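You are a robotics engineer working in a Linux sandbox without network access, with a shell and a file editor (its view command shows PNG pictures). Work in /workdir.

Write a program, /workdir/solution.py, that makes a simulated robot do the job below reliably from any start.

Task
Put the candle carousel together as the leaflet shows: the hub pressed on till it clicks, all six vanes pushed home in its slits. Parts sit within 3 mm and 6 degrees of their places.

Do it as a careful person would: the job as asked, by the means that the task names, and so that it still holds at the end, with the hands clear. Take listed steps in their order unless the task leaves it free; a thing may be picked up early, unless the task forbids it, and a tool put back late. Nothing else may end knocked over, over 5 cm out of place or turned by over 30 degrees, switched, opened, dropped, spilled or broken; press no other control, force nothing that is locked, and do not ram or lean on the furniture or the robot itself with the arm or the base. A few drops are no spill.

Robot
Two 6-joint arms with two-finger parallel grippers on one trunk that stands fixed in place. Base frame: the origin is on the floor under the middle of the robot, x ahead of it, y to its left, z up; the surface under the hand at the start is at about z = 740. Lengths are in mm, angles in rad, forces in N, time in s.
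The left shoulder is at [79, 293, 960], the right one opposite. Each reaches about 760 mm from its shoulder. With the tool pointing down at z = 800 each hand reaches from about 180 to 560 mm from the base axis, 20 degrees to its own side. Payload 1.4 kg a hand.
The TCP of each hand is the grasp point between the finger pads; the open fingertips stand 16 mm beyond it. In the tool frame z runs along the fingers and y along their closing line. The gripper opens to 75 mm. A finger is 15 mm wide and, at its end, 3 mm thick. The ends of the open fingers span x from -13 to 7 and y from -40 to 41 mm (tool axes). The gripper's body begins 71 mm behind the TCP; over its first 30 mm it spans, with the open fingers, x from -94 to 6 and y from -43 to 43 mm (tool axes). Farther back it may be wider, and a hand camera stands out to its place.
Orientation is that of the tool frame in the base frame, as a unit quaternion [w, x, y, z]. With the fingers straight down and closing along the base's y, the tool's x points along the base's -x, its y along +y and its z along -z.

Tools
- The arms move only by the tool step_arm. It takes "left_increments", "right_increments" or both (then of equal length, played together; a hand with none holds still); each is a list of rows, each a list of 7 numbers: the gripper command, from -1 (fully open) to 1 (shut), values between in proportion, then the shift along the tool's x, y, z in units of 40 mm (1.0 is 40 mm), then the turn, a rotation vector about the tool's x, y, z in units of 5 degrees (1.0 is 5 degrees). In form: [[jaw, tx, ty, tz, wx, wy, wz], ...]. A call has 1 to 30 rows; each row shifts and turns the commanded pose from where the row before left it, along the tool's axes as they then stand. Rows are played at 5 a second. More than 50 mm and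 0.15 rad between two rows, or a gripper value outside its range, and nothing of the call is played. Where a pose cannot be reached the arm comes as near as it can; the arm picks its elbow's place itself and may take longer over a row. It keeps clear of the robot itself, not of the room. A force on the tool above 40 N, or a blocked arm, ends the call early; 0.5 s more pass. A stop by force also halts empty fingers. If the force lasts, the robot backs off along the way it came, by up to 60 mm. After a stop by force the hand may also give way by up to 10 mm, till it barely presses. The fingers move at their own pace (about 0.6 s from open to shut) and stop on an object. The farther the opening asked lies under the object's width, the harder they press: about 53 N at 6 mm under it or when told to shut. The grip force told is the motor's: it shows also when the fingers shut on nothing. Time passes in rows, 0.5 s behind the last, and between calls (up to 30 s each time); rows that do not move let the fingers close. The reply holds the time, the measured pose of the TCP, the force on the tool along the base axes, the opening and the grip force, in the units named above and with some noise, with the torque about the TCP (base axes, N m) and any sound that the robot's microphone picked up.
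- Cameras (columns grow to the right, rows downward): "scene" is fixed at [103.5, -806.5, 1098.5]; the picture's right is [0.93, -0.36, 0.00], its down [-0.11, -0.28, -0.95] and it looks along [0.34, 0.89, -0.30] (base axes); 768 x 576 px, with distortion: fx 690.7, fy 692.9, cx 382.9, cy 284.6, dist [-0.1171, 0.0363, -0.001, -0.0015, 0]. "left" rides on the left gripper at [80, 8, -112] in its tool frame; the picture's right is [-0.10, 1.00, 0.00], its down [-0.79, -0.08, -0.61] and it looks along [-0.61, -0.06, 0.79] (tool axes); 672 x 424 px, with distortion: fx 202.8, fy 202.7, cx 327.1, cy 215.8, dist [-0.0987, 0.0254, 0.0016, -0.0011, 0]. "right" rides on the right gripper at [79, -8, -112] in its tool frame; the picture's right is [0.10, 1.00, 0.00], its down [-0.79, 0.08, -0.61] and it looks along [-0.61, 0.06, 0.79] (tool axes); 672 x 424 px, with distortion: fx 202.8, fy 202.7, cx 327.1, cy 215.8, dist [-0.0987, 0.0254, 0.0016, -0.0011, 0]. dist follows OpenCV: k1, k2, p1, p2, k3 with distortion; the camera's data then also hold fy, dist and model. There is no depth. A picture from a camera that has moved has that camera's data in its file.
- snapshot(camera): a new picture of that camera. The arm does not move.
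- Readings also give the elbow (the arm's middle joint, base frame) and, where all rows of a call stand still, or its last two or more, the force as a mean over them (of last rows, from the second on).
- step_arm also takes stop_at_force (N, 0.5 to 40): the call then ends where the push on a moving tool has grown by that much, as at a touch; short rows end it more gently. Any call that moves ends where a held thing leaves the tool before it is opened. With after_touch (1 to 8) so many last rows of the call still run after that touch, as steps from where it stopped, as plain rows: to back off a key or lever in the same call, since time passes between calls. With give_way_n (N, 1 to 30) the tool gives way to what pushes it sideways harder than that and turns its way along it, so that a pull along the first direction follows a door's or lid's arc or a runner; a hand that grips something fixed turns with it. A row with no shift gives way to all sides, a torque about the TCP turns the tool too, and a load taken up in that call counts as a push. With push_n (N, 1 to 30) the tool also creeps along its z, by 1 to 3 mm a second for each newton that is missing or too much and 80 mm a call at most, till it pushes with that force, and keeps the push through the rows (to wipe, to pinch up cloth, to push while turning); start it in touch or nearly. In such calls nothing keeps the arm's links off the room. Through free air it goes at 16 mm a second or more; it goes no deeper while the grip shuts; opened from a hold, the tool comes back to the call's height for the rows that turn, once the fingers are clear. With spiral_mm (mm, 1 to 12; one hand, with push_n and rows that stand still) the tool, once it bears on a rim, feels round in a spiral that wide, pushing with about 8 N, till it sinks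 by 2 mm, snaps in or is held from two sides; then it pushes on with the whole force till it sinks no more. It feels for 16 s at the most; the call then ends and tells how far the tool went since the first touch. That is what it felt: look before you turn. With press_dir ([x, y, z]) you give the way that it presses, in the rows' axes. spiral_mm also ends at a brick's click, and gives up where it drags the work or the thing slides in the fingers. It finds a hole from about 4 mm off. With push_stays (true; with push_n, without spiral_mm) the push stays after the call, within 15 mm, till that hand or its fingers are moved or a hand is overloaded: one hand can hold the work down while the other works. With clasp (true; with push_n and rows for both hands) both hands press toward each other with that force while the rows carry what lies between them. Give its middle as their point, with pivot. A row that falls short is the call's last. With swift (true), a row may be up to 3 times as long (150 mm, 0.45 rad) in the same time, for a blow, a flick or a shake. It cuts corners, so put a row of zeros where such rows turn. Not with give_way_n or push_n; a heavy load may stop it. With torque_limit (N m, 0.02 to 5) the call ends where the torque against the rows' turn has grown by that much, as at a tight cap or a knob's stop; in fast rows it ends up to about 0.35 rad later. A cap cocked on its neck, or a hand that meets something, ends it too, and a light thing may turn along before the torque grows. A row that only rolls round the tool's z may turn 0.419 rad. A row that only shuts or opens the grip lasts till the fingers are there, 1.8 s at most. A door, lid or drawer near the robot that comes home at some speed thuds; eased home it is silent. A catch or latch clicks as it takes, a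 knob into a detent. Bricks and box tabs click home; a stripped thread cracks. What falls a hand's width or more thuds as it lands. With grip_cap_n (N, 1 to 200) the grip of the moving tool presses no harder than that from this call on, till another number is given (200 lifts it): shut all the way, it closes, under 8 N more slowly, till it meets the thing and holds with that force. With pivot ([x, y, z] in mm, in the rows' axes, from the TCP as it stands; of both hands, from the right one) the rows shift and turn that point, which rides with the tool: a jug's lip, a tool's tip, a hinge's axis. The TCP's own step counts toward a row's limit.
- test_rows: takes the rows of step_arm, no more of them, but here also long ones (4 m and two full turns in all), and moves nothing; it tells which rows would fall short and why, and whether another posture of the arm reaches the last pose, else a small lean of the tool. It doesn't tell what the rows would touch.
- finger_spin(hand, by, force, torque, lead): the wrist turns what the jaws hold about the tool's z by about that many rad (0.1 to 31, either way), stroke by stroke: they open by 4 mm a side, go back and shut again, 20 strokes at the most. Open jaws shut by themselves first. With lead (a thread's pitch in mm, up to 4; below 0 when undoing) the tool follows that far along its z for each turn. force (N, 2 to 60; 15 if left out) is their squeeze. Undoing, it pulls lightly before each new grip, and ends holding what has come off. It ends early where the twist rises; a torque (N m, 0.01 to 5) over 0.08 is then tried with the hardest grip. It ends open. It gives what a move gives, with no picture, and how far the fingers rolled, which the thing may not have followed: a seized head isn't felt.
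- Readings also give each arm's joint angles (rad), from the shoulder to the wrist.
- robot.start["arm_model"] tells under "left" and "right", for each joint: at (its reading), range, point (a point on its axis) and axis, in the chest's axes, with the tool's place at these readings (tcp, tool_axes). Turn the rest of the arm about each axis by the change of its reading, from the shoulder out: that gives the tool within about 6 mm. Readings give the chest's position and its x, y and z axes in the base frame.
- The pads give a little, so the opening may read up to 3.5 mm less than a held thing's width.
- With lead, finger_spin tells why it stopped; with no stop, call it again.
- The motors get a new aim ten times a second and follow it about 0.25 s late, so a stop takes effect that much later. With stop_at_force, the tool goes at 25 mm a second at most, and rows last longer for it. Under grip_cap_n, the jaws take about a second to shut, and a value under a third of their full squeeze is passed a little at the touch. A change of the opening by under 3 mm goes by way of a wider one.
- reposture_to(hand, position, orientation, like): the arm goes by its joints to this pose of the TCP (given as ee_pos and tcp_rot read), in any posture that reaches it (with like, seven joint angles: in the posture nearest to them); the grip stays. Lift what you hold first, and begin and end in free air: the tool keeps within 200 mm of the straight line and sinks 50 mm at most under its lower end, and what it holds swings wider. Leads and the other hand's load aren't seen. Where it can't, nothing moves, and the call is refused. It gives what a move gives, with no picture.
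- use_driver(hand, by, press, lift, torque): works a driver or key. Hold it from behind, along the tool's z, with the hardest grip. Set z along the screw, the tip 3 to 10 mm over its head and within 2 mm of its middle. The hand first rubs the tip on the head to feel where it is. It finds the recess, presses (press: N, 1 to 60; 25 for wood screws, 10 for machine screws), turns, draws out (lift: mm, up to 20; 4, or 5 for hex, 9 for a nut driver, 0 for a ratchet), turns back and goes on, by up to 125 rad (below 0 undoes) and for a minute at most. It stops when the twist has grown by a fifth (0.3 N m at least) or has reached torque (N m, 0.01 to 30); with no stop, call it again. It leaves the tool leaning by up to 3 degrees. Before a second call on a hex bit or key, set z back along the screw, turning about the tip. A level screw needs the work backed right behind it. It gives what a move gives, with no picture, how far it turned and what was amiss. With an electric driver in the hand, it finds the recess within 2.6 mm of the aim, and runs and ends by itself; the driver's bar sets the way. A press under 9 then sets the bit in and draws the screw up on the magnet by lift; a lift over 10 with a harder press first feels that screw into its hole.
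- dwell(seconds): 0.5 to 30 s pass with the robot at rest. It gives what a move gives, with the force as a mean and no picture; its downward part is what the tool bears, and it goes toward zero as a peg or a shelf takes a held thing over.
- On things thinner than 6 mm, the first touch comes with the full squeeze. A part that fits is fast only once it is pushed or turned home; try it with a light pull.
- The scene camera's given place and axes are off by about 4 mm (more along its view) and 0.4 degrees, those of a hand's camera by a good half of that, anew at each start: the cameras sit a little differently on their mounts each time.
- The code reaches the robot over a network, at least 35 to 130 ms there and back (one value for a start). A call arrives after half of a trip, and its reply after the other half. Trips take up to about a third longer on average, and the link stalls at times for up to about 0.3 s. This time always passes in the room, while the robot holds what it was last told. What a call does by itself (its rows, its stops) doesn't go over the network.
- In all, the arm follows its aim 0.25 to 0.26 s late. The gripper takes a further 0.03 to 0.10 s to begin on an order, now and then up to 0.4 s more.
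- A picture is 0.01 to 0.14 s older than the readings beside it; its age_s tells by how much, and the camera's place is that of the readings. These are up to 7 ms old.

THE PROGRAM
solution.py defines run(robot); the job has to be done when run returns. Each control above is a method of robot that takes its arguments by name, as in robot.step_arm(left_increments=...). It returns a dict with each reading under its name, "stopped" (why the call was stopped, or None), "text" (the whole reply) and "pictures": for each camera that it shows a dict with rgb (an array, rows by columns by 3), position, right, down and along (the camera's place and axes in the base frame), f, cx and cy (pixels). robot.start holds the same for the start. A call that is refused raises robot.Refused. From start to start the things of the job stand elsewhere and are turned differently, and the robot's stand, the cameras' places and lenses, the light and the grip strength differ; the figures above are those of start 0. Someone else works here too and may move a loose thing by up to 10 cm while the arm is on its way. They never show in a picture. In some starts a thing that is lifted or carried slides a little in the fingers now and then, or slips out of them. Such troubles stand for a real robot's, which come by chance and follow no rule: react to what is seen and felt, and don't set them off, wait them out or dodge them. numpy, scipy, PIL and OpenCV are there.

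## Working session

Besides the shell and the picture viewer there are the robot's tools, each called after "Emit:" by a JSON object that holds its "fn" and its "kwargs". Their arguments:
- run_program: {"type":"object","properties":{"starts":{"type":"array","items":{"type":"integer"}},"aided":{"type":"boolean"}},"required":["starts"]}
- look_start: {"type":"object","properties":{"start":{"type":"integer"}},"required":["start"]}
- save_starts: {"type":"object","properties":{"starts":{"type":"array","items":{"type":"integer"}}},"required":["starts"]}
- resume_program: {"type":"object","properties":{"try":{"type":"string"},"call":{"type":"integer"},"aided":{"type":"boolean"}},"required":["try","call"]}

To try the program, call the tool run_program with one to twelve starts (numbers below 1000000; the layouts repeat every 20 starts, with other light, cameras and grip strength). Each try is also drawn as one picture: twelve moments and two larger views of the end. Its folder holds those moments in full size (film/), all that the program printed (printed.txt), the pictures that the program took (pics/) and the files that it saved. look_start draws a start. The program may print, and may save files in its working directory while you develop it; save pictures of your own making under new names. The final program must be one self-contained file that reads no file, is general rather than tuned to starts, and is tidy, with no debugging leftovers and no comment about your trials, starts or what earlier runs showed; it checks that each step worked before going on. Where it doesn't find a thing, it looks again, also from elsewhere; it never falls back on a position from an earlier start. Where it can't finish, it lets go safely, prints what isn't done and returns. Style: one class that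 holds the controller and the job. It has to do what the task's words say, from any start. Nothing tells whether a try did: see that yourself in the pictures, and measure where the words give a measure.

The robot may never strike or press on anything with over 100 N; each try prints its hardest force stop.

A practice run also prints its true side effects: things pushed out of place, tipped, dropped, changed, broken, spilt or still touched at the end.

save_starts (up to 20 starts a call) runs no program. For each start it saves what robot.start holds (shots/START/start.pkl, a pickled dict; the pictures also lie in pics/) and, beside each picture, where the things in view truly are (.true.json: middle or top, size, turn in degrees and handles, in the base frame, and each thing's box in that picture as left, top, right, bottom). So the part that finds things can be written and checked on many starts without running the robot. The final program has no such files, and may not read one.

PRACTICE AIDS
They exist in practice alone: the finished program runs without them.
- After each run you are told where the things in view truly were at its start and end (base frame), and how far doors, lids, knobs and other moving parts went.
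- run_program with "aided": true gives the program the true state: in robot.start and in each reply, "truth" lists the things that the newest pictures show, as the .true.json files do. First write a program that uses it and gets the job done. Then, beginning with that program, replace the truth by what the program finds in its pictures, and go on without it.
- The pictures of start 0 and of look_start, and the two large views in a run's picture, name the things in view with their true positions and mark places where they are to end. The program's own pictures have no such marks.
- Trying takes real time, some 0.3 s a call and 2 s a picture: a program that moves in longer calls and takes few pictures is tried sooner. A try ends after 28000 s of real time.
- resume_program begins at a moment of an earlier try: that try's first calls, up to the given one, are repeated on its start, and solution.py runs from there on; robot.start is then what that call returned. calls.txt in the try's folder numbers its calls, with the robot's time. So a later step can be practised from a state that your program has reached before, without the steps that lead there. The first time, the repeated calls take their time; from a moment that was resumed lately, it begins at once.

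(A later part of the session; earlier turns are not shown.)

```bash
cd /workdir; cat src/4_state.py; 
```

```text
class Carousel:
    """The controller and the job."""

    def __init__(self, robot):
        self.robot, self.now, self.rng = robot, dict(robot.start), np.random.default_rng(0)
        self.forms = {name: shape(pieces, grain) for shapes, grain in ((kit_shapes(), 5), (robot_shapes(), 8))
                      for name, pieces in shapes.items()}
        self.room = [placed(shape(pieces, 300), np.eye(4), name) for name, pieces in room_shapes().items()]
        self.tree, self.mean, self.cov = {}, np.zeros(6 * len(FRAMES)), np.zeros((6 * len(FRAMES),) * 2)
        self.arms, self.seats, self.origins, self.done, self.clicked = {}, {}, {}, dict.fromkeys(PARTS, False), False
        for side in SIDES:
            self.add_arm(side)
        for name, (holder, *point) in HOMES.items():
            kind = kind_of(name)
            self.hang(name, holder, at(*point) @ kind.stored, kind.play, inv(kind.stored))

    def add_arm(self, side):
        """An arm truly stands at its readings plus unknown joint offsets, shifted so as to be right mid-table."""
        links = arm_links(self.now['arm_model'][side], np.array([0, 0, 960.]))
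        self.arms[side] = SimpleNamespace(links=links, q=links.rest, command=links.rest, sag=np.zeros(6),
                                          jaw=-1., adrift=False)
        self.hang(side + ' shift', None, np.eye(4), (4, 4, 4, 0, 0, 0))
        self.hang(side + ' joints', side + ' shift', None, np.zeros(6))
        self.hang(side, side + ' joints', np.eye(4), WANDER)
        self.hang(side + ' camera', side, inv(links.tool) @ camera_pose(self.now['pictures'][side]),
                  (2, 2, 2, .25, .25, .25))
        _, points, axes = forward(links, links.rest)
        effect = np.zeros((len(self.mean), 6))
        effect[SPAN[side + ' joints']] = np.eye(6)
        effect[SPAN[side + ' shift']][:3] = -cross(axes, links.tool[:3, 3] - [0, 0, 80] - points).T
        self.cov += effect * np.radians([.7, 1, 1.2, 4, 3, 2]) ** 2 @ effect.T

    # The tree of frames and its filter

    def hang(self, name, parent, local, spread, about=np.eye(4)):
        """Makes a frame the child of another, with a fresh uncertainty."""
        self.tree[name] = parent, local
        self.mean[SPAN[name]] = self.cov[SPAN[name]] = self.cov[:, SPAN[name]] = 0
        self.doubt(name, spread, about)

    def doubt(self, name, spread, about=np.eye(4)):
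        """Adds to a frame's uncertainty: shifts along and turns about the axes of a pose in that frame."""
        effect = twists(about) * UNITS * spread
        self.cov[SPAN[name], SPAN[name]] += effect @ effect.T

    def rock(self, scale):
        """The arch and the rotor in it lean together, most easily across the arch, and the rotor turns freely."""
        effect = np.zeros((len(self.mean), 2))
        for name in ('spindle', 'arch'):
            effect[SPAN[name]] = twists(self.where('base', name) @ at(0, 0, 10))[:, 3:5] * np.radians([1.2, .7])
        self.cov += scale ** 2 * effect @ effect.T
        self.doubt('spindle', scale * np.array([.1, .1, .3, .3, .3, 3]))
        self.doubt('arch', scale * np.array([.2, .2, .7, .3, .3, .2]))

    def loosen(self, name, scale=1):
        """Allows for the ways in which a thing can have moved unseen."""
        parent = self.tree[name][0]
        if parent in SIDES:
            self.doubt(name, scale * SLIDING, self.where(parent, name))
        elif parent is None:
            self.doubt(name, scale * np.array([4, 4, 0, 0, 0, 3]))
        elif self.arched() and parent in ('base', 'spindle') and name in ('spindle', 'arch', 'hub'):
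            self.rock(scale)
        else:
            self.doubt(name, scale * np.array([1.3, 1.3, 1.3, 2, 2, 2]))

    def arched(self):
        return self.tree['arch'][0] == self.tree['spindle'][0] == 'base'

    def settle(self, spin=0):
        """The loose arch and the rotor in it fall back nearly upright when nothing pushes them."""
        if self.arched():
            heading = bearing(self.where('spindle', 'base')[:3, 0]) + spin
            self.hang('spindle', 'base', pose(self.seats['spindle'][1][:3, 3]) @ rz(heading), (.2, .2, 0, 0, 0, 0))
            self.hang('arch', *self.seats['arch'], (.2, .2, 0, 0, 0, .2))
            self.rock(1)

    def belief(self):
        return dict(self.tree), self.mean.copy(), self.cov.copy()

    def revert(self, belief):
        self.tree, self.mean, self.cov = dict(belief[0]), belief[1].copy(), belief[2].copy()

    def lineage(self, name):
        """A frame and those it rides on; a holder that is not yet found ends the list without a None."""
        return [name] + self.lineage(self.tree[name][0]) if name in self.tree else [name]

    def known(self):
        return [name for name in [*HOLDERS, *PARTS] if self.lineage(name)[-1] is None]

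    def riders(self, frame):
        return [name for name in self.known() if frame in self.lineage(name)]

    def error(self, name):
        x = self.mean[SPAN[name]]
        return pose(x[:3], turn(x[3:]))

    def chain(self, name):
        """A frame's pose, and the twist that each number of the state gives it."""
        if name is None:
            return np.eye(4), np.zeros((6, len(self.mean)))
        (parent, local), span = self.tree[name], SPAN[name]
        T, effect = self.chain(parent)
        if local is None:
            arm = self.arms[name.split()[0]]
            tool, points, axes = forward(arm.links, arm.q + self.mean[span])
            effect[:, span] = np.c_[cross(apply(T, points), axes), axes].T
            return T @ tool, effect
        effect[:, span] = twists(T @ local @ pose(self.mean[span][:3]))
        return T @ local @ self.error(name), effect

    def where(self, name, frame=None):
        return inv(self.chain(frame)[0]) @ self.chain(name)[0]

    def limbs(self, side, q, opening):
        """The bodies of an arm at given readings."""
        flange, points, axes = forward(self.arms[side].links, q + self.mean[SPAN[side + ' joints']])
        shift = self.error(side + ' shift')
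        tool = shift @ flange @ self.error(side)
        poses = dict(finger=tool @ at(0, opening / 2, 0), thumb=tool @ at(0, -opening / 2, 0), palm=tool, lens=tool)
        for i, name in ((3, 'wrist'), (2, 'forearm'), (1, 'upper')):
            along = unit(points[i + 1] - points[i])
            poses[name] = shift @ pose(points[i], np.transpose([cross(axes[i], along), axes[i], along]))
        return [placed(self.forms[name], T, side if i < 2 else side + ' arm', 10)
                for i, (name, T) in enumerate(poses.items())]

    def body(self, name, T):
        return placed(self.forms[name.split()[0]], T, name)

    def bodies(self):
        arms = [limb for side in SIDES for limb in self.limbs(side, self.arms[side].q, self.now[side + '_opening'])]
        return [self.body(name, self.where(name)) for name in self.known()] + self.room + arms

    def read_joints(self, side, q):
        """Takes new readings; what was learnt of the tool's small error fades as it moves away."""
        arm, span = self.arms[side], SPAN[side]
        distance, angle = apart(forward(arm.links, arm.q)[0], forward(arm.links, q)[0])
        keep = np.exp(-(distance + 2.5 * angle) / 400)
        self.mean[span] *= keep
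        self.cov[span] *= keep
        self.cov[:, span] *= keep
        self.doubt(side, WANDER * np.sqrt(1 - keep ** 2))
        arm.q = q

    # Seeing

    def snap(self, side):
        pic, arm = self.robot.snapshot(camera=side)['pictures'][side], self.arms[side]
        q = inverse(arm.links, camera_pose(pic) @ inv(self.tree[side + ' camera'][1]), arm.q)
        self.read_joints(side, arm.q if q is None else q)
        return self.prepare(pic, side)

    @staticmethod
    def prepare(pic, side):
        image = cv2.GaussianBlur(pic['rgb'].astype(np.float32), (0, 0), .6)
        return {**pic, 'camera': side + ' camera', 'image': image, 'shares': classify(image)}

    def image_motion(self, pic, frames, X):
        """How points that ride on frames move in a picture with each number of the state."""
        camera, own = self.chain(pic['camera'])
        Q = apply(inv(camera), X)
        slope = np.stack([project(pic, Q + 1e-3 * e) - project(pic, Q) for e in np.eye(3)], -1) @ camera[:3, :3].T * 1e3
        slope = np.concatenate([slope, cross(X[:, None], slope)], -1)
        motion = np.zeros((len(X), 2, len(self.mean)))
        for name in set(frames):
            motion[frames == name] = slope[frames == name] @ (self.chain(name)[1] - own)
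        return motion

    def edges(self, pic, names):
        """The named frames' edges in a picture, but for those in the deep shade between nearly shut fingers."""
        bodies = self.bodies()
        edge = outline(pic, self.where(pic['camera']), bodies, [i for i, b in enumerate(bodies) if b.frame in names])
        for side in SIDES:
            if self.held(side) and self.now[side + '_opening'] < 25:
                shaded = (np.abs(apply(inv(self.where(side)), edge.X) - [-15, 0, -30]) < [30, 12, 33]).all(1)
                edge = SimpleNamespace(**{key: values[~shaded | (edge.frame == side)] for key, values in vars(edge).items()})
        edge.motion = self.image_motion(pic, edge.frame, edge.X)
        edge.slope = np.einsum('nk,nks->ns', edge.normal, edge.motion)
        edge.doubt = np.sqrt(np.abs(((edge.slope @ self.cov) * edge.slope).sum(1)))
        return edge

    def fit(self, pic, names):
        """Corrects the state by the named frames' edges. Tells for each how many points show and how they match."""
        prior, edge, identity = self.mean.copy(), self.edges(pic, names), np.eye(len(self.mean))
        if len(edge.X) >= 10 and np.percentile(edge.doubt, 85) > 2.5:
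            values, vectors = np.linalg.eigh(self.cov)
            root = vectors * np.sqrt(values.clip(0))
            moves = edge.motion.reshape(-1, len(prior)) @ root
            modes = root @ np.linalg.eigh(moves.T @ moves)[1][:, -7:]
            self.mean += modes @ coarse_match(pic['shares'], edge, edge.motion @ modes, self.rng)
            edge = self.edges(pic, names)
        for last, scales in enumerate(((1, .8, .6, .5, .4), (.35, .25, .15, 0))):
            edge = self.edges(pic, names) if last else edge
            if len(edge.X) < 10:
                self.mean = prior
                return {}
            gates, start = np.minimum(1.3 * edge.doubt, 3), self.mean.copy()
            offsets, weights = steps_across(pic['image'], edge, np.ceil(2.5 * max(1, scales[0] * gates.max())))
            _, which, counts = np.unique(edge.frame, return_inverse=True, return_counts=True)
            for scale in scales:
                gate, shift = np.maximum(scale * gates, .7), edge.slope @ (self.mean - start)
                odds = weights * np.exp(-.5 * ((offsets - shift[:, None]) / gate[:, None]) ** 2)
                seen = (odds * offsets).sum(1) / (odds.sum(1) + 1e-12)
                match = odds.sum(1) / (odds.sum(1) + .05)
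                weighted = edge.slope.T * (match / (2 * gate ** 2 * (1 + counts[which] / 100)))
                after = np.linalg.solve(identity + self.cov @ weighted @ edge.slope, self.cov)
                self.mean = prior + after @ weighted @ (seen + edge.slope @ (start - prior))
        self.cov = (after + after.T) / 2
        telling = edge.sides[:, 0] != edge.sides[:, 1]
        return {name: ((telling & (edge.frame == name)).sum(), match[telling & (edge.frame == name)].mean())
                for name in set(edge.frame[telling])}

    @staticmethod
    def quality(matches):
        counts, scores = np.array([*matches.values(), (20, 0)]).T
        return counts @ scores / counts.sum()

    def study(self, pic):
        """Learns from a picture. Tells how well each thing that should show in it matches."""
        before = self.belief()
        matches = self.fit(pic, self.known())
        if self.quality(matches) < MATCH:
            first = self.belief()
            self.revert(before)
            self.doubt(pic['camera'].split()[0], 6 * WANDER)
            wider, again = self.belief(), self.fit(pic, self.known())
            if self.quality(again) > self.quality(matches) + .2:
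                before, matches = wider, again
            else:
                self.revert(first)
        scores = {name: score for name, (count, score) in matches.items() if count >= 15}
        if min(scores.values(), default=1) < MATCH:
            self.revert(before)
            self.fit(pic, [name for name in self.known() if scores.get(name, 1) >= MATCH])
        return scores

    def look(self, side, *needed):
        """Looks with a hand's camera. A needed thing that matches badly is sought close by."""
        pic = self.snap(side)
        scores = self.study(pic)
        for name in needed:
            if scores.get(name, 1) < MATCH + .1:
                before = self.belief()
                self.loosen(name, 3)
                riders = self.riders('spindle' if self.tree[name][0] == 'spindle' else name)
                score = self.fit(pic, riders).get(name, (0, 0))[1]
                if score > max(scores[name] + .2, MATCH + .1):
                    scores[name] = score
                else:
                    self.revert(before)
                if scores[name] < MATCH - .1:
                    raise Trouble(f'the {name} is not where it was')
        return scores

    def find(self, pic, name):
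        """Searches a whole picture for a holder with all that it carries."""
        before, best = self.belief(), (.65, None)
        self.hang(name, None, at(0, 0, TABLE_TOP), np.zeros(6))
        group, eye = [self.body(rider, self.where(rider)) for rider in self.riders(name)], np.array([0, 0, 9000.])
        size = np.abs(group[0].form.skin).max(0) + 14
        rays = unit(np.c_[self.rng.uniform(-size, size, (6000, 3))[:, :2], np.full(6000, TABLE_TOP)] - eye)
        hit = cast(group, eye, rays)
        materials = np.where(hit.body < 0, TABLE, hit.material)
        probes = eye + rays * np.minimum(hit.depth, (TABLE_TOP - eye[2]) / rays[:, 2])[:, None]
        some = np.concatenate([np.flatnonzero(materials == m)[:int(1.5 * (materials == m).sum() ** .5)]
                               for m in set(materials)])
        x, y, heading = scan(pic, self.where(pic['camera']), pic['shares'], probes[some], materials[some], self.rng)[0]
        for flip in (0, 90, 180, 270):
            self.revert(before)
            self.hang(name, None, at(x, y, TABLE_TOP) @ rz(heading + flip), (100, 100, 0, 0, 0, 30))
            corners = apply(self.where(name), box(-60, 60, -60, 60, 20, 20))
            pins = self.image_motion(pic, np.array([name] * 8), corners).reshape(16, -1)
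            self.cov -= self.cov @ pins.T @ np.linalg.solve(pins @ self.cov @ pins.T + 150 * np.eye(16), pins @ self.cov)
            best = max(best, (self.quality(self.fit(pic, self.riders(name))), self.belief()), key=lambda b: b[0])
        self.revert(best[1] or before)
        return best[1] is not None


    def find_heading(self, pic):
        """Searches a picture for the way in which the rotor has turned."""
        before, best = self.belief(), (0, self.belief())
        for spin in range(0, 360, 20):
            self.revert(before)
            self.settle(spin)
            self.doubt('spindle', (0, 0, 0, 0, 0, 7))
            merit = self.quality(self.fit(pic, self.riders('spindle'))) + .03 * np.cos(np.radians(spin))
            best = max(best, (merit, self.belief()), key=lambda b: b[0])
        self.revert(best[1])
```

```bash
cd /workdir; cat src/5_move.py
```

```text
    # Moving

    def send(self, side, commands, rest):
        """Commands an arm through joint postures, then lets it stand for some rows."""
        arm, rows = self.arms[side], []
        T = forward(arm.links, arm.command)[0]
        for q in commands:
            distance, angle = apart(T, forward(arm.links, q)[0])
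            for posture in np.linspace(arm.command, q, 2 + int(max(distance / 40, angle / 7)))[1:]:
                U = forward(arm.links, posture)[0]
                step, T = inv(T) @ U, U
                rows.append(np.r_[arm.jaw, step[:3, 3] / 40, np.degrees(rotvec(step[:3, :3])) / 5].tolist())
            arm.command = q
        rows += [[arm.jaw, 0, 0, 0, 0, 0, 0]] * rest
        for i in range(0, len(rows), 30):
            reply = self.robot.step_arm(**{side + '_increments': rows[i:i + 30]})
            self.now.update(reply)
            self.clicked |= self.arched() and any(word in str(reply.get('heard')) for word in ('snap', 'click'))
            q = np.array(reply[side + '_joint angles'])[JOINTS]
            tool, points, axes = forward(arm.links, q)
            q += np.linalg.pinv(cross(axes, tool[:3, 3] - points).T) @ (reply[side + '_ee_pos'] - tool[:3, 3])
            self.read_joints(side, q)
            if reply['stopped'] or 'out of reach' in reply['text']:
                arm.command, arm.adrift = q, True
                raise Trouble(f'the {side} arm was stopped: {reply["stopped"] or "out of reach"}')

    def drive(self, side, path, load=None):
        """Leads an arm along postures, aiming past each by what weight and friction keep it short.

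        A move through free air (no load) teaches that amount. A load is a further bend of the joints.
        """
        arm = self.arms[side]
        self.send(side, [q + arm.sag + (0 if load is None else load) for q in path], 1)
        if load is None:
            for _ in range(3):
                if np.abs(path[-1] - arm.q).max() > .015:
                    self.send(side, [], 3)
            arm.sag = arm.sag + .6 * np.clip(path[-1] - arm.q, -.012, .012)

    def posture(self, side, T, seed=None):
        """The readings at which the tool truly stands at a pose, or None."""
        links, offsets = self.arms[side].links, self.mean[SPAN[side + ' joints']]
        flange = inv(self.error(side + ' shift')) @ T @ inv(self.error(side))
        q = inverse(links, flange, links.rest if seed is None else seed + offsets)
        return None if q is None else q - offsets

    def leeway(self, side, q):
        links = self.arms[side].links
        return -1 if q is None else min(slack(links, q), slack(links, q + self.mean[SPAN[side + ' joints']]))

    def glide(self, side, T, pace=8, load=None):
        """Moves the tool along a straight line, by the pace in each row."""
        start, path = self.where(side), [self.arms[side].q]
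        distance, angle = apart(start, T)
        for share in np.linspace(0, 1, 2 + int(max(distance / pace, angle / 3)))[1:]:
            path.append(self.posture(side, between(start, T, share), path[-1]))
            if self.leeway(side, path[-1]) < min(0, self.leeway(side, path[0]) - .03):
                raise Trouble(f'the {side} hand cannot reach that far')
        self.drive(side, path[1:], load)

    def steer(self, side, T, within, point=(0, 0, 0), way=None):
        """Brings the tool to a pose, till a point in its frame is close to where it should be, chiefly across a way."""
        way = T[:3, 2] if way is None else way
        for _ in range(6):
            self.glide(side, T, 6)
            miss = apply(self.where(side), point) - apply(T, point)
            if length(miss - .6 * (miss @ way) * way) < within:
                return

    def bend(self, side, force, point):
        """How far the joints yield when the arm pushes with a force at a point."""
        _, points, axes = forward(self.arms[side].links, self.arms[side].q + self.mean[SPAN[side + ' joints']])
        return cross(axes, point - apply(self.error(side + ' shift'), points)) @ force / STIFFNESS

    def set_opening(self, side, opening, rest=0):
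        self.arms[side].jaw = float(np.clip(1 - opening / 37.5, -1, 1))
        if rest:
            self.send(side, [], rest)

    def held(self, side):
        return next((name for name in PARTS if self.tree[name][0] == side), None)

    def obstacles(self, side, *but):
        return [body for body in self.bodies() if body.frame not in (side, side + ' arm', self.held(side), *but)]

    def clearance(self, side, q, opening, obstacles, load=None, limit=25):
        """How near an arm, and a part that it carries, comes to the obstacles at a posture."""
        own = self.limbs(side, q, opening)[:-1]
        if load:
            own.append(self.body(load, own[2].T @ self.tree[load][1] @ self.error(load)))
        return gap(own, obstacles, limit)

    def route(self, side, goal):
        """The postures by which an arm gets to a goal and keeps clear, drawn back and raised at either end if need be."""
        arm, obstacles, load = self.arms[side], self.obstacles(side), self.held(side)
        opening = max(self.now[side + '_opening'], 37.5 * (1 - arm.jaw))
        ends = [(forward(arm.links, q)[0], self.clearance(side, q, opening, obstacles, load)) for q in (arm.q, goal)]

        if ends[1][1] < 0:
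            return None

        def steps(a, b):
            distance, angle = apart(forward(arm.links, a)[0], forward(arm.links, b)[0])
            rows = int(np.ceil(max(distance / 22, angle / 4.5, np.abs(b - a).max() / .08) - 1e-6))
            shares = np.linspace(0, 1, rows + 2 if rows else 1)[1:, None]
            return list(a + (b - a) * shares ** 2 * (3 - 2 * shares))

        @cache
        def margin(a, b):
            least = 0
            for q in steps(np.array(a), np.array(b)):
                T = forward(arm.links, q)[0]
                wanted = min(22, *(room - 2 + .15 * apart(T, end)[0] for end, room in ends))
                least = min(least, self.clearance(side, q, opening, obstacles, load, wanted) - wanted)
                if least < -max(3, .6 * wanted):
                    return -np.inf
            return least

        def ways_out(q):
            backs = [inverse(arm.links, forward(arm.links, q)[0] @ at(0, 0, -back), q) for back in (0, 25, 60)]
            return [(up + .1 * i, [back, back - up * np.eye(6)[1]]) for i, back in enumerate(backs)
                    for up in (0, .12, .25, .45) if i == 0 or self.leeway(side, back) > 0]

        options = [(a + b + len(middle) / 2, [arm.q, *first, *middle, *last[::-1], goal]) for (a, first), (b, last), middle
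                   in product(ways_out(arm.q), ways_out(goal), ([], [self.posture(side, PARKING[side])]))]
        best = np.inf, None
        for cost, vias in sorted(options, key=lambda option: option[0]):
            legs = [(tuple(a), tuple(b)) for a, b in zip(vias, vias[1:])]
            for leg in legs[:2] + legs[-2:] + legs[2:-2]:
                cost -= margin(*leg) / 8 if cost < best[0] else 0
            best = min(best, (cost, vias), key=lambda b: b[0])
        return best[1] and [q for a, b in zip(best[1], best[1][1:]) for q in steps(a, b)]

    def travel(self, side, T):
        """Takes a hand to a pose by a free way; an empty hand that bars all ways is parked first."""
        arm, goal = self.arms[side], self.posture(side, T)
        if self.leeway(side, goal) < 0:
            raise Trouble(f'the {side} hand cannot reach its place')
        path = self.route(side, goal)
        if path is None and T is not PARKING[side] and not self.held(OPPOSITE[side]):
            self.park(OPPOSITE[side])
            path = self.route(side, goal)
        if path is None:
            raise Trouble(f'the {side} hand has no free way')
        if arm.adrift:
            arm.command, arm.sag, arm.adrift = arm.q, np.zeros(6), False
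        if path:
            self.drive(side, path)

    def park(self, side):
        if apart(self.where(side), PARKING[side])[0] > 30:
            self.travel(side, PARKING[side])

    def make_room(self, side, poses):
        """Parks the other hand if it stands near any of the poses that a hand is to take."""
        other = OPPOSITE[side]
        limbs = self.limbs(other, self.arms[other].q, 75)
        for T in poses:
            q = self.posture(side, T)
            if q is not None and self.clearance(side, q, 60, limbs, self.held(side), 20) < 20:
                return self.park(other)
```

```bash
cd /workdir; cat src/6_job.py
```

```text
    # Choosing

    def best_pose(self, side, options, opening, obstacles):
        """Of (cost, tool poses, result), the merit and result of that which leaves most room at its poses."""
        rated = []
        for cost, poses, result in options:
            postures = [self.posture(side, poses[0])]
            if self.leeway(side, postures[0]) > .04:
                postures += [self.posture(side, T, postures[0]) for T in poses[1:]]
                leeway = min(self.leeway(side, q) for q in postures)
                if leeway > .04:
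                    rated.append((min(leeway, .25) / .25 - cost - .08 * length(postures[0][4:] - [np.pi / 2, 0]),
                                  postures, result))
        best = -np.inf, None
        for merit, postures, result in sorted(rated, key=lambda r: -r[0]):
            if merit > best[0]:
                room = min(self.clearance(side, q, opening, obstacles, limit=16) for q in postures)
                if room > 0 and merit + (room - 16) / 8 > best[0]:
                    best = merit + (room - 16) / 8, result
        return best

    def place_of(self, seat):
        return self.where(seat[0]) @ seat[1]

    def occupant(self, seat):
        return next((name for name, (parent, local) in self.seats.items()
                     if parent == seat[0] and apart(local, seat[1])[0] < 1), None)

    def still_to_swing(self, home):
        """By how much the rotor must turn to bring a slit to the end of the stretch where the right hand can serve it."""
        return wrap(bearing(self.where('base')[:3, 3] - self.arms['right'].links.points[0]) - 90 - bearing(home[:3, 2]))

    def served_slit(self):
        return min(KINDS['vane'].seats, key=lambda seat: abs(self.still_to_swing(self.place_of(seat)) - 38))

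    def swung(self, home, share=1):
        """Where a vane's place is after a share of its swing."""
        axis = pose(self.where('base')[:3, 3])
        return axis @ rz(share * self.still_to_swing(home)) @ inv(axis) @ home

    def choose_seat(self, name, hold, opening):
        """The merit of the best seat for a part on which the tool has a given hold, and that seat."""
        kind, options, other = kind_of(name), [], OPPOSITE[kind_of(name).side]
        seats = [self.served_slit()] if name in VANES else kind.seats
        for (parent, local), spin in product(seats, kind.turns):
            if not self.occupant((parent, local)):
                home = self.where(parent) @ local @ spin
                poses = [home @ hold, home @ at(0, 0, kind.entry + 22) @ hold, home @ hold @ at(0, 0, -40)]
                if name in VANES:
                    poses.append(self.swung(home) @ hold)
                options.append((0, poses, (parent, local @ spin)))
        obstacles = self.obstacles(kind.side, other, other + ' arm', *(VANES if name in VANES else [name]))
        return self.best_pose(kind.side, options, opening, obstacles)

    def choose_grasp(self, name):
        """The tool's pose on a part that suits both its picking and its placing, and the part's width there."""
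        kind, part, best, other = kind_of(name), self.where(name), (-np.inf, None), OPPOSITE[kind_of(name).side]
        obstacles = self.obstacles(kind.side, name, other, other + ' arm')
        for hold, width, cost in sorted(kind.holds, key=lambda h: h[2]):
            if 2 - cost > best[0]:
                options = [(cost, [part @ G, part @ G @ at(0, 0, -50), at(0, 0, 30) @ part @ G], G)
                           for G in (spin @ hold for spin in kind.turns)]
                merit, grasp = self.best_pose(kind.side, options, width + 20, obstacles)
                if merit + 1 > best[0]:
                    merit += 1 if name in self.seats else self.choose_seat(name, hold, width + 12)[0]
                    best = max(best, (merit, (grasp, width)), key=lambda b: b[0])
        if best[1] is None:
            raise Trouble(f'there is no way to take the {name} to its place')
        return best[1]

    def at_tip(self, name, stance, out):
        """The tool's pose when the side of its shut fingers is so far off the place of a vane's tip."""
        home, (sign, slant, lean) = self.place_of(self.seats[name]) @ kind_of(name).droop, stance
        T = aim(apply(home, [0, 0, 83 + out]), bearing(home[:3, 2]) + 90 * sign + slant, lean)
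        return T @ rx(-10 * sign) @ at(4, -4.7 * sign, -6)

    def choose_stances(self, pair):
        """For two opposite vanes, the hand for each and how it stands at the tip."""
        best = -np.inf, None
        for sides in (SIDES, SIDES[::-1]):
            limbs, total, plan = [], 0, []
            for side, name in zip(sides, pair):
                options = [(abs(stance[1]) / 40, [self.at_tip(name, stance, out) for out in (18, -6)], stance)
                           for stance in product((-1, 1), (-20, 0, 20), (10, 25, 40, 55))]
                obstacles = self.obstacles(side, OPPOSITE[side], OPPOSITE[side] + ' arm', name) + limbs
                merit, stance = self.best_pose(side, options, 0, obstacles)
                total, plan = total + merit, plan + [(side, name, stance)]
                limbs = self.limbs(side, self.posture(side, self.at_tip(name, stance, 0)), 0) if stance else []
            best = max(best, (total, plan), key=lambda b: b[0])
        if best[1] is None:
            raise Trouble('the vanes cannot be reached')
        return best[1]

    def post_watcher(self, side, point, worker_poses):
        """Sets a free hand where its camera sees a point from another side than the working hand's does."""
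        worker = OPPOSITE[side]
        limbs = [limb for T in worker_poses for limb in self.limbs(worker, self.posture(worker, T, self.arms[worker].q), 60)]
        obstacles, mount = self.obstacles(side) + limbs, self.tree[side + ' camera'][1][:3, 3]
        screens = limbs[:3] + [body for body in obstacles if body.frame in self.seats]
        if 'hub' in self.seats:
            obstacles.append(self.body('sweep', self.where('hub')))
        taken, options, probes = unit(point - self.where(worker + ' camera')[:3, 3]), [], point + box(-5, 5, -5, 5, -5, 5)
        for heading, lean in product(range(-120, 121, 15), (20, 35, 50, 65)):
            for aside, ahead in [(0, 85), (0, 120), (0, 160), (0, 200), *product((-125, 125), (30, 80, 140))]:
                T = aim(point, heading, lean) @ at(-45, aside, -ahead)
                eye = apply(T, mount)
                way, hidden = unit(point - eye), cast(screens, eye, unit(probes - eye)).depth < length(probes - eye)
                options.append((length(point - eye) / 100 + 2 * abs(way @ taken) + 2 * hidden.mean() - way[2]
                                + min(apart(T, self.where(side))[0] / 100, .3), T))
        for _, T in sorted(options, key=lambda option: option[0]):
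            q = self.posture(side, T)
            if self.leeway(side, q) > .08 and self.clearance(side, q, 75, obstacles, limit=24) > 23:
                self.set_opening(side, 75)
                return self.travel(side, T)
        self.park(side)

    # The steps of the job

    def survey(self):
        """Looks over the table from above till the base and each holder that a free hand takes from has been seen."""
        wanted = {'base'} | {self.tree[name][0] for name in PARTS}
        views = {side: wanted & {holder, 'base'} for side, holder in zip(SIDES, HOLDERS[1:]) if not self.held(side)}
        missing = set().union(*views.values())
        for (x, y, heading), side in product(((350, 210, -15), (380, 130, -25), (380, 300, 5), (300, 250, 20)), views):
            sign = 1 if side == 'left' else -1
            if missing & views[side]:
                self.set_opening(side, 75)
                self.travel(side, aim((x, sign * y, 1020), sign * heading, 18))
                pic = self.snap(side)
                scores = self.study(pic)
                for name in sorted(missing & views[side]):
                    if scores.get(name, 0) > .65 or self.find(pic, name):
                        missing.remove(name)
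                if 'hub' in self.seats and min(scores.get(name, 1) for name in self.riders('spindle')) < MATCH + .1:
                    self.find_heading(pic)
        if missing:
            raise Trouble(f'the {" and the ".join(sorted(missing))} cannot be found')

    def grip(self, name):
        """Shuts a hand on a part, wherever it is."""
        if name not in self.known():
            raise Trouble(f'the {name} is lost')
        side, (grasp, width) = kind_of(name).side, self.choose_grasp(name)
        self.make_room(side, [self.where(name) @ grasp @ at(0, 0, back) for back in (0, -50)])
        self.set_opening(side, width + 20)
        self.travel(side, self.where(name) @ grasp @ at(0, 0, -50))
        for back, within in ((22, 2), (0, .7)):
            self.look(side, self.tree[name][0], name)
            self.steer(side, self.where(name) @ grasp @ at(0, 0, -back), within)
        self.set_opening(side, width + 4, 1)
        self.set_opening(side, 0, 3)
        if not width - 4.5 < self.now[side + '_opening'] < width + 2:
            raise Trouble(f'the fingers have not closed on the {name}')
        self.origins[name], local = (self.tree[name][0], self.tree[name][1] @ self.error(name)), self.where(name, side)
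        local = at(0, -apply(local, grasp[:3, 3])[1], 0) @ local
        self.hang(name, side, local, (.7, .5, .7, 1.5, 1.5, 1.5), inv(local))

    def lift(self, name):
        side = kind_of(name).side
        self.glide(side, at(0, 0, 18) @ self.where(side), 3, load=0)
        self.glide(side, at(0, 0, 14) @ self.where(side))
        self.look(side, name)

    def track(self, name, home, out):
        """The tool's pose when the part that it holds is so far out of its place; the arch first meets the spindle's top."""
        if name == 'arch':
            lean = apply(self.where('spindle'), [0, 0, 176]) - home[:3, 3]
            home = at(*lean[:2] * np.clip((out - 20) / 20, 0, 1), 0) @ home
        return home @ at(0, 0, out) @ self.where(kind_of(name).side, name)

    def standing_out(self, name, home):
        return (inv(home) @ self.where(name))[2, 3]

    def press(self, name, home, out, force):
        side = kind_of(name).side
        self.glide(side, self.track(name, home, out), 3, self.bend(side, -force * home[:3, 2], self.where(name)[:3, 3]))

    def push(self, name, home, goal):
        """Feeds the held part in till it is so far out, or clicks. It presses harder while it stalls, but lightly on the rim."""
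        kind, force, out = kind_of(name), 0, self.standing_out(name, home)
        for _ in range(45):
            if out < goal or name == 'hub' and self.clicked:
                break
            self.press(name, home, max(out - 2.5, goal - 1.5), force)
            before, out = out, self.standing_out(name, home)
            if before - out > 3:
                force = max(force - 2, 0)
            elif before - out < .6:
                if force >= (kind.force if out < kind.depth - 3 else 4):
                    break
                force += 2
        if force:
            self.press(name, home, out, 0)

    def enter(self, name, seat, shift):
        """Sets the held part a little way into a seat, under the eyes of both hands. Tells whether it went in."""
        kind, side = kind_of(name), kind_of(name).side
        self.steer(side, self.track(name, self.place_of(seat), kind.entry + 6), 1.5)
        self.look(side, seat[0], name)
        self.look(OPPOSITE[side], seat[0], name)
        home, entered = self.place_of(seat) @ at(*shift, 0), False
        self.steer(side, self.track(name, home, kind.entry + 2), .5, apply(self.where(name, side), kind.first), home[:3, 2])
        try:
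            self.push(name, home, kind.depth - 8)
            if self.arched() and seat[0] != 'base':
                self.rock(1.5 if name in VANES else .5)
            self.loosen(name, .5)
            self.look(side, name)
            self.look(OPPOSITE[side], seat[0], name)
            entered = self.standing_out(name, self.place_of(seat)) < kind.depth - (2.2 if name in VANES else 4.5)
        finally:
            entered |= name == 'hub' and self.clicked
            if not entered:
                self.press(name, home, kind.entry + 8, 0)
                self.settle()
                self.loosen(name)
        return entered

    def insert(self, name):
        """Brings the held part to a seat and tries it there, a little aside if it catches on the rim. Gives the seat."""
        kind, side = kind_of(name), kind_of(name).side
        seat = self.choose_seat(name, self.where(side, name), self.now[side + '_opening'] + 12)[1]
        if seat is None:
            raise Trouble(f'the {name} cannot be brought to its place')
        home = self.place_of(seat)
        poses = [self.track(name, home, out) for out in (kind.entry + 22, 0)]
        if name in VANES:
            poses += [self.track(name, self.swung(home, share), 0) for share in (.5, 1)]
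        self.make_room(side, poses)
        self.travel(side, poses[0])
        self.loosen(name)
        self.look(side, seat[0], name)
        self.post_watcher(OPPOSITE[side], apply(self.place_of(seat), kind.first + [0, 0, kind.entry + 3]), poses)
        self.look(OPPOSITE[side], seat[0], name)
        for shift in ((0, 0), (0, 0), (1.2, 0), (-1.2, 0), (0, 1.2), (0, -1.2)):
            if self.enter(name, seat, shift):
                return seat
        raise Trouble(f'the {name} does not go in')

    def swing(self, name, home):
        """Turns the rotor by the vane in the hand, so that the next slit comes round."""
        side = kind_of(name).side
        path = [self.arms[side].q]
        for share in np.linspace(0, 1, 2 + int(abs(self.still_to_swing(home)) / 3))[1:]:
            path.append(self.posture(side, at(0, 0, .5) @ self.track(name, self.swung(home, share), -2.5), path[-1]))
            if self.leeway(side, path[-1]) < 0:
                raise Trouble('the rotor cannot be turned on')
        self.drive(side, path[1:], 0)

    def release(self, side):
        self.set_opening(side, self.now[side + '_opening'] + 14, 3)
        self.glide(side, self.where(side) @ at(0, 0, -40), 6)

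    def finish(self, name, seat):
        """Pushes a part that is in its seat home, and lets go of it."""
        kind, side = kind_of(name), kind_of(name).side
        self.settle()
        home = self.place_of(seat)
        try:
            self.push(name, home, -3.5 if name in ('hub', *VANES) else -.5)
            if name in VANES and set(VANES) - {name, *self.seats}:
                self.swing(name, home)
        finally:
            part = self.where(name)
            if name != 'arch' and name not in VANES:
                seat = seat[0], seat[1] @ rz(bearing((inv(home) @ part)[:3, 0]))
            self.seats[name] = seat
            self.hang(name, seat[0], seat[1] @ kind.droop, (.3, .3, 1.5, 1.5, 1.5, 2))
            self.settle(bearing(part[:3, 2]) - bearing(home[:3, 2]) if name in VANES else 0)
            self.release(side)
        self.look(side, seat[0], name)
        self.look(OPPOSITE[side], name)
        if name not in VANES:
            self.check(name)

    def squeeze(self, name):
        """Pushes a vane and the opposite one home between the fingertips of both hands, as the rotor gives way to one."""
        pair = name, self.occupant(('hub', rz(180) @ self.seats[name][1]))
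        plan = self.choose_stances(pair)
        for side, vane, stance in plan:
            self.set_opening(side, 0, 2)
            self.travel(side, self.at_tip(vane, stance, 18))
            self.look(side, 'hub', vane)
        for side, vane, stance in plan:
            self.steer(side, self.at_tip(vane, stance, 5 + self.standing_out(vane, self.place_of(self.seats[vane]))), 1.5)
            self.look(side, 'hub', vane)
        for out, force in ((0, 0), (-2, 0), (-2, 2), (0, 0), (18, 0)):
            for side, vane, stance in plan:
                T, home = self.at_tip(vane, stance, out), self.place_of(self.seats[vane])
                self.glide(side, T, 3, self.bend(side, -force * home[:3, 2], T[:3, 3]))
        self.settle()
        for vane in pair:
            self.doubt(vane, (.2, .2, 2, 1, 1, 1))
        for side, vane, _ in plan:
            self.look(side, 'hub', vane)
        for vane in pair:
            self.check(vane)

    def check(self, name):
        """Notes whether a part, as last seen, sits in its place."""
        miss = inv(self.place_of(self.seats[name])) @ self.where(name)
        self.done[name] = (length(miss[:2, 3]) < 2 and miss[2, 3] < (1 if name in VANES else 1.5)
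                           and miss[2, 2] > np.cos(np.radians(8)) and (name != 'hub' or self.clicked))

    def assemble(self, name):
        """Puts a part in its place; one that already stands in its seat is pushed home."""
        if name in VANES and set(VANES) <= set(self.seats):
            return self.squeeze(name)
        if not self.held(kind_of(name).side):
            self.grip(name)
            if name not in self.seats:
                self.lift(name)
        self.finish(name, self.seats.get(name) or self.insert(name))

    def next_part(self, tries):
        """The first part in the leaflet's order that needs work, or the vane by which the rotor is turned on for it."""
        wanted = (name for name in PARTS if not self.done[name] and tries[name, True] < 3 or name not in self.seats)
        held, name = self.held('left') or self.held('right'), next(wanted, None)
        loose = [vane for vane in VANES if vane not in self.seats]
        if loose and name in VANES and not held:
            return self.occupant(self.served_slit()) or loose[0]
        return held or name

    def inspect(self):
        """Looks at the finished carousel from above with each hand, taking no part's place for granted."""
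        self.settle()
        for name in PARTS[2:]:
            self.doubt(name, (.2, .2, 0, 0, 0, 0) if name == 'hub' else (.3, .3, 1, 1, 1, 1))
        for side, sign in zip(SIDES, (1, -1)):
            self.park(OPPOSITE[side])
            self.set_opening(side, 75)
            self.travel(side, aim(self.where('base')[:3, 3] + [-30, sign * 40, 275], -sign * 35, 25))
            self.look(side, 'base', 'hub', *VANES, 'finial')
        for name in PARTS:
            self.check(name)

    def recover(self):
        """Draws the hands back after a step has gone wrong, and looks again where things are."""
        for side in SIDES:
            name, arm = self.held(side), self.arms[side]
            if name and self.now[side + '_opening'] < 2:
                self.hang(name, 'astray', np.eye(4), np.zeros(6))
            elif not name and arm.jaw > -1 and self.now[side + '_opening'] > 2:
                self.set_opening(side, max(self.now[side + '_opening'], 37.5 * (1 - arm.jaw)) + 12, 3)
        self.settle()
        for side in SIDES:
            if self.held(side):
                self.park(side)
        self.survey()

    def put_back(self, name):
        """Sets a held part down where it was taken from."""
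        side = kind_of(name).side
        T = self.place_of(self.origins[name]) @ self.where(side, name)
        self.travel(side, at(0, 0, 30) @ T)
        self.look(side)
        self.steer(side, at(0, 0, 18) @ self.place_of(self.origins[name]) @ self.where(side, name), .7)
        self.glide(side, self.place_of(self.origins[name]) @ self.where(side, name), 3, load=0)
        self.hang(name, *self.origins[name], (1, 1, 1, 2, 2, 2))
        self.release(side)

    def leave(self):
        """Lets go of what is still held, takes the hands away and tells what is not done."""
        for side in SIDES:
            try:
                if self.held(side):
                    self.put_back(self.held(side))
                self.park(side)
            except (Trouble, self.robot.Refused) as trouble:
                print(f'Leaving: {trouble}.')
        left = [name for name in PARTS if not self.done[name]]
        print(f'Not done: {", ".join(left)}.' if left else 'The carousel is together.')

    def work(self):
        """Takes the steps one by one; after one that fails it looks round and goes on from what it sees."""
        for side in SIDES:
            self.fit(self.prepare(self.now['pictures'][side], side), [side])
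        tries, troubles, shaken, inspected = Counter(), 0, True, False
        for _ in range(45):
            try:
                if shaken:
                    self.recover()
                name, shaken = self.next_part(tries), False
                tries[name, name in self.seats] += 1
                if tries[name, False] > 6 or inspected and not name:
                    break
                inspected = not name
                self.assemble(name) if name else self.inspect()
            except (Trouble, self.robot.Refused) as trouble:
                print(f'Looking again: {trouble}.')
                troubles, shaken, inspected = troubles + 1, True, False
                if troubles > 12:
                    break
        self.leave()


def run(robot):
    Carousel(robot).work()
```

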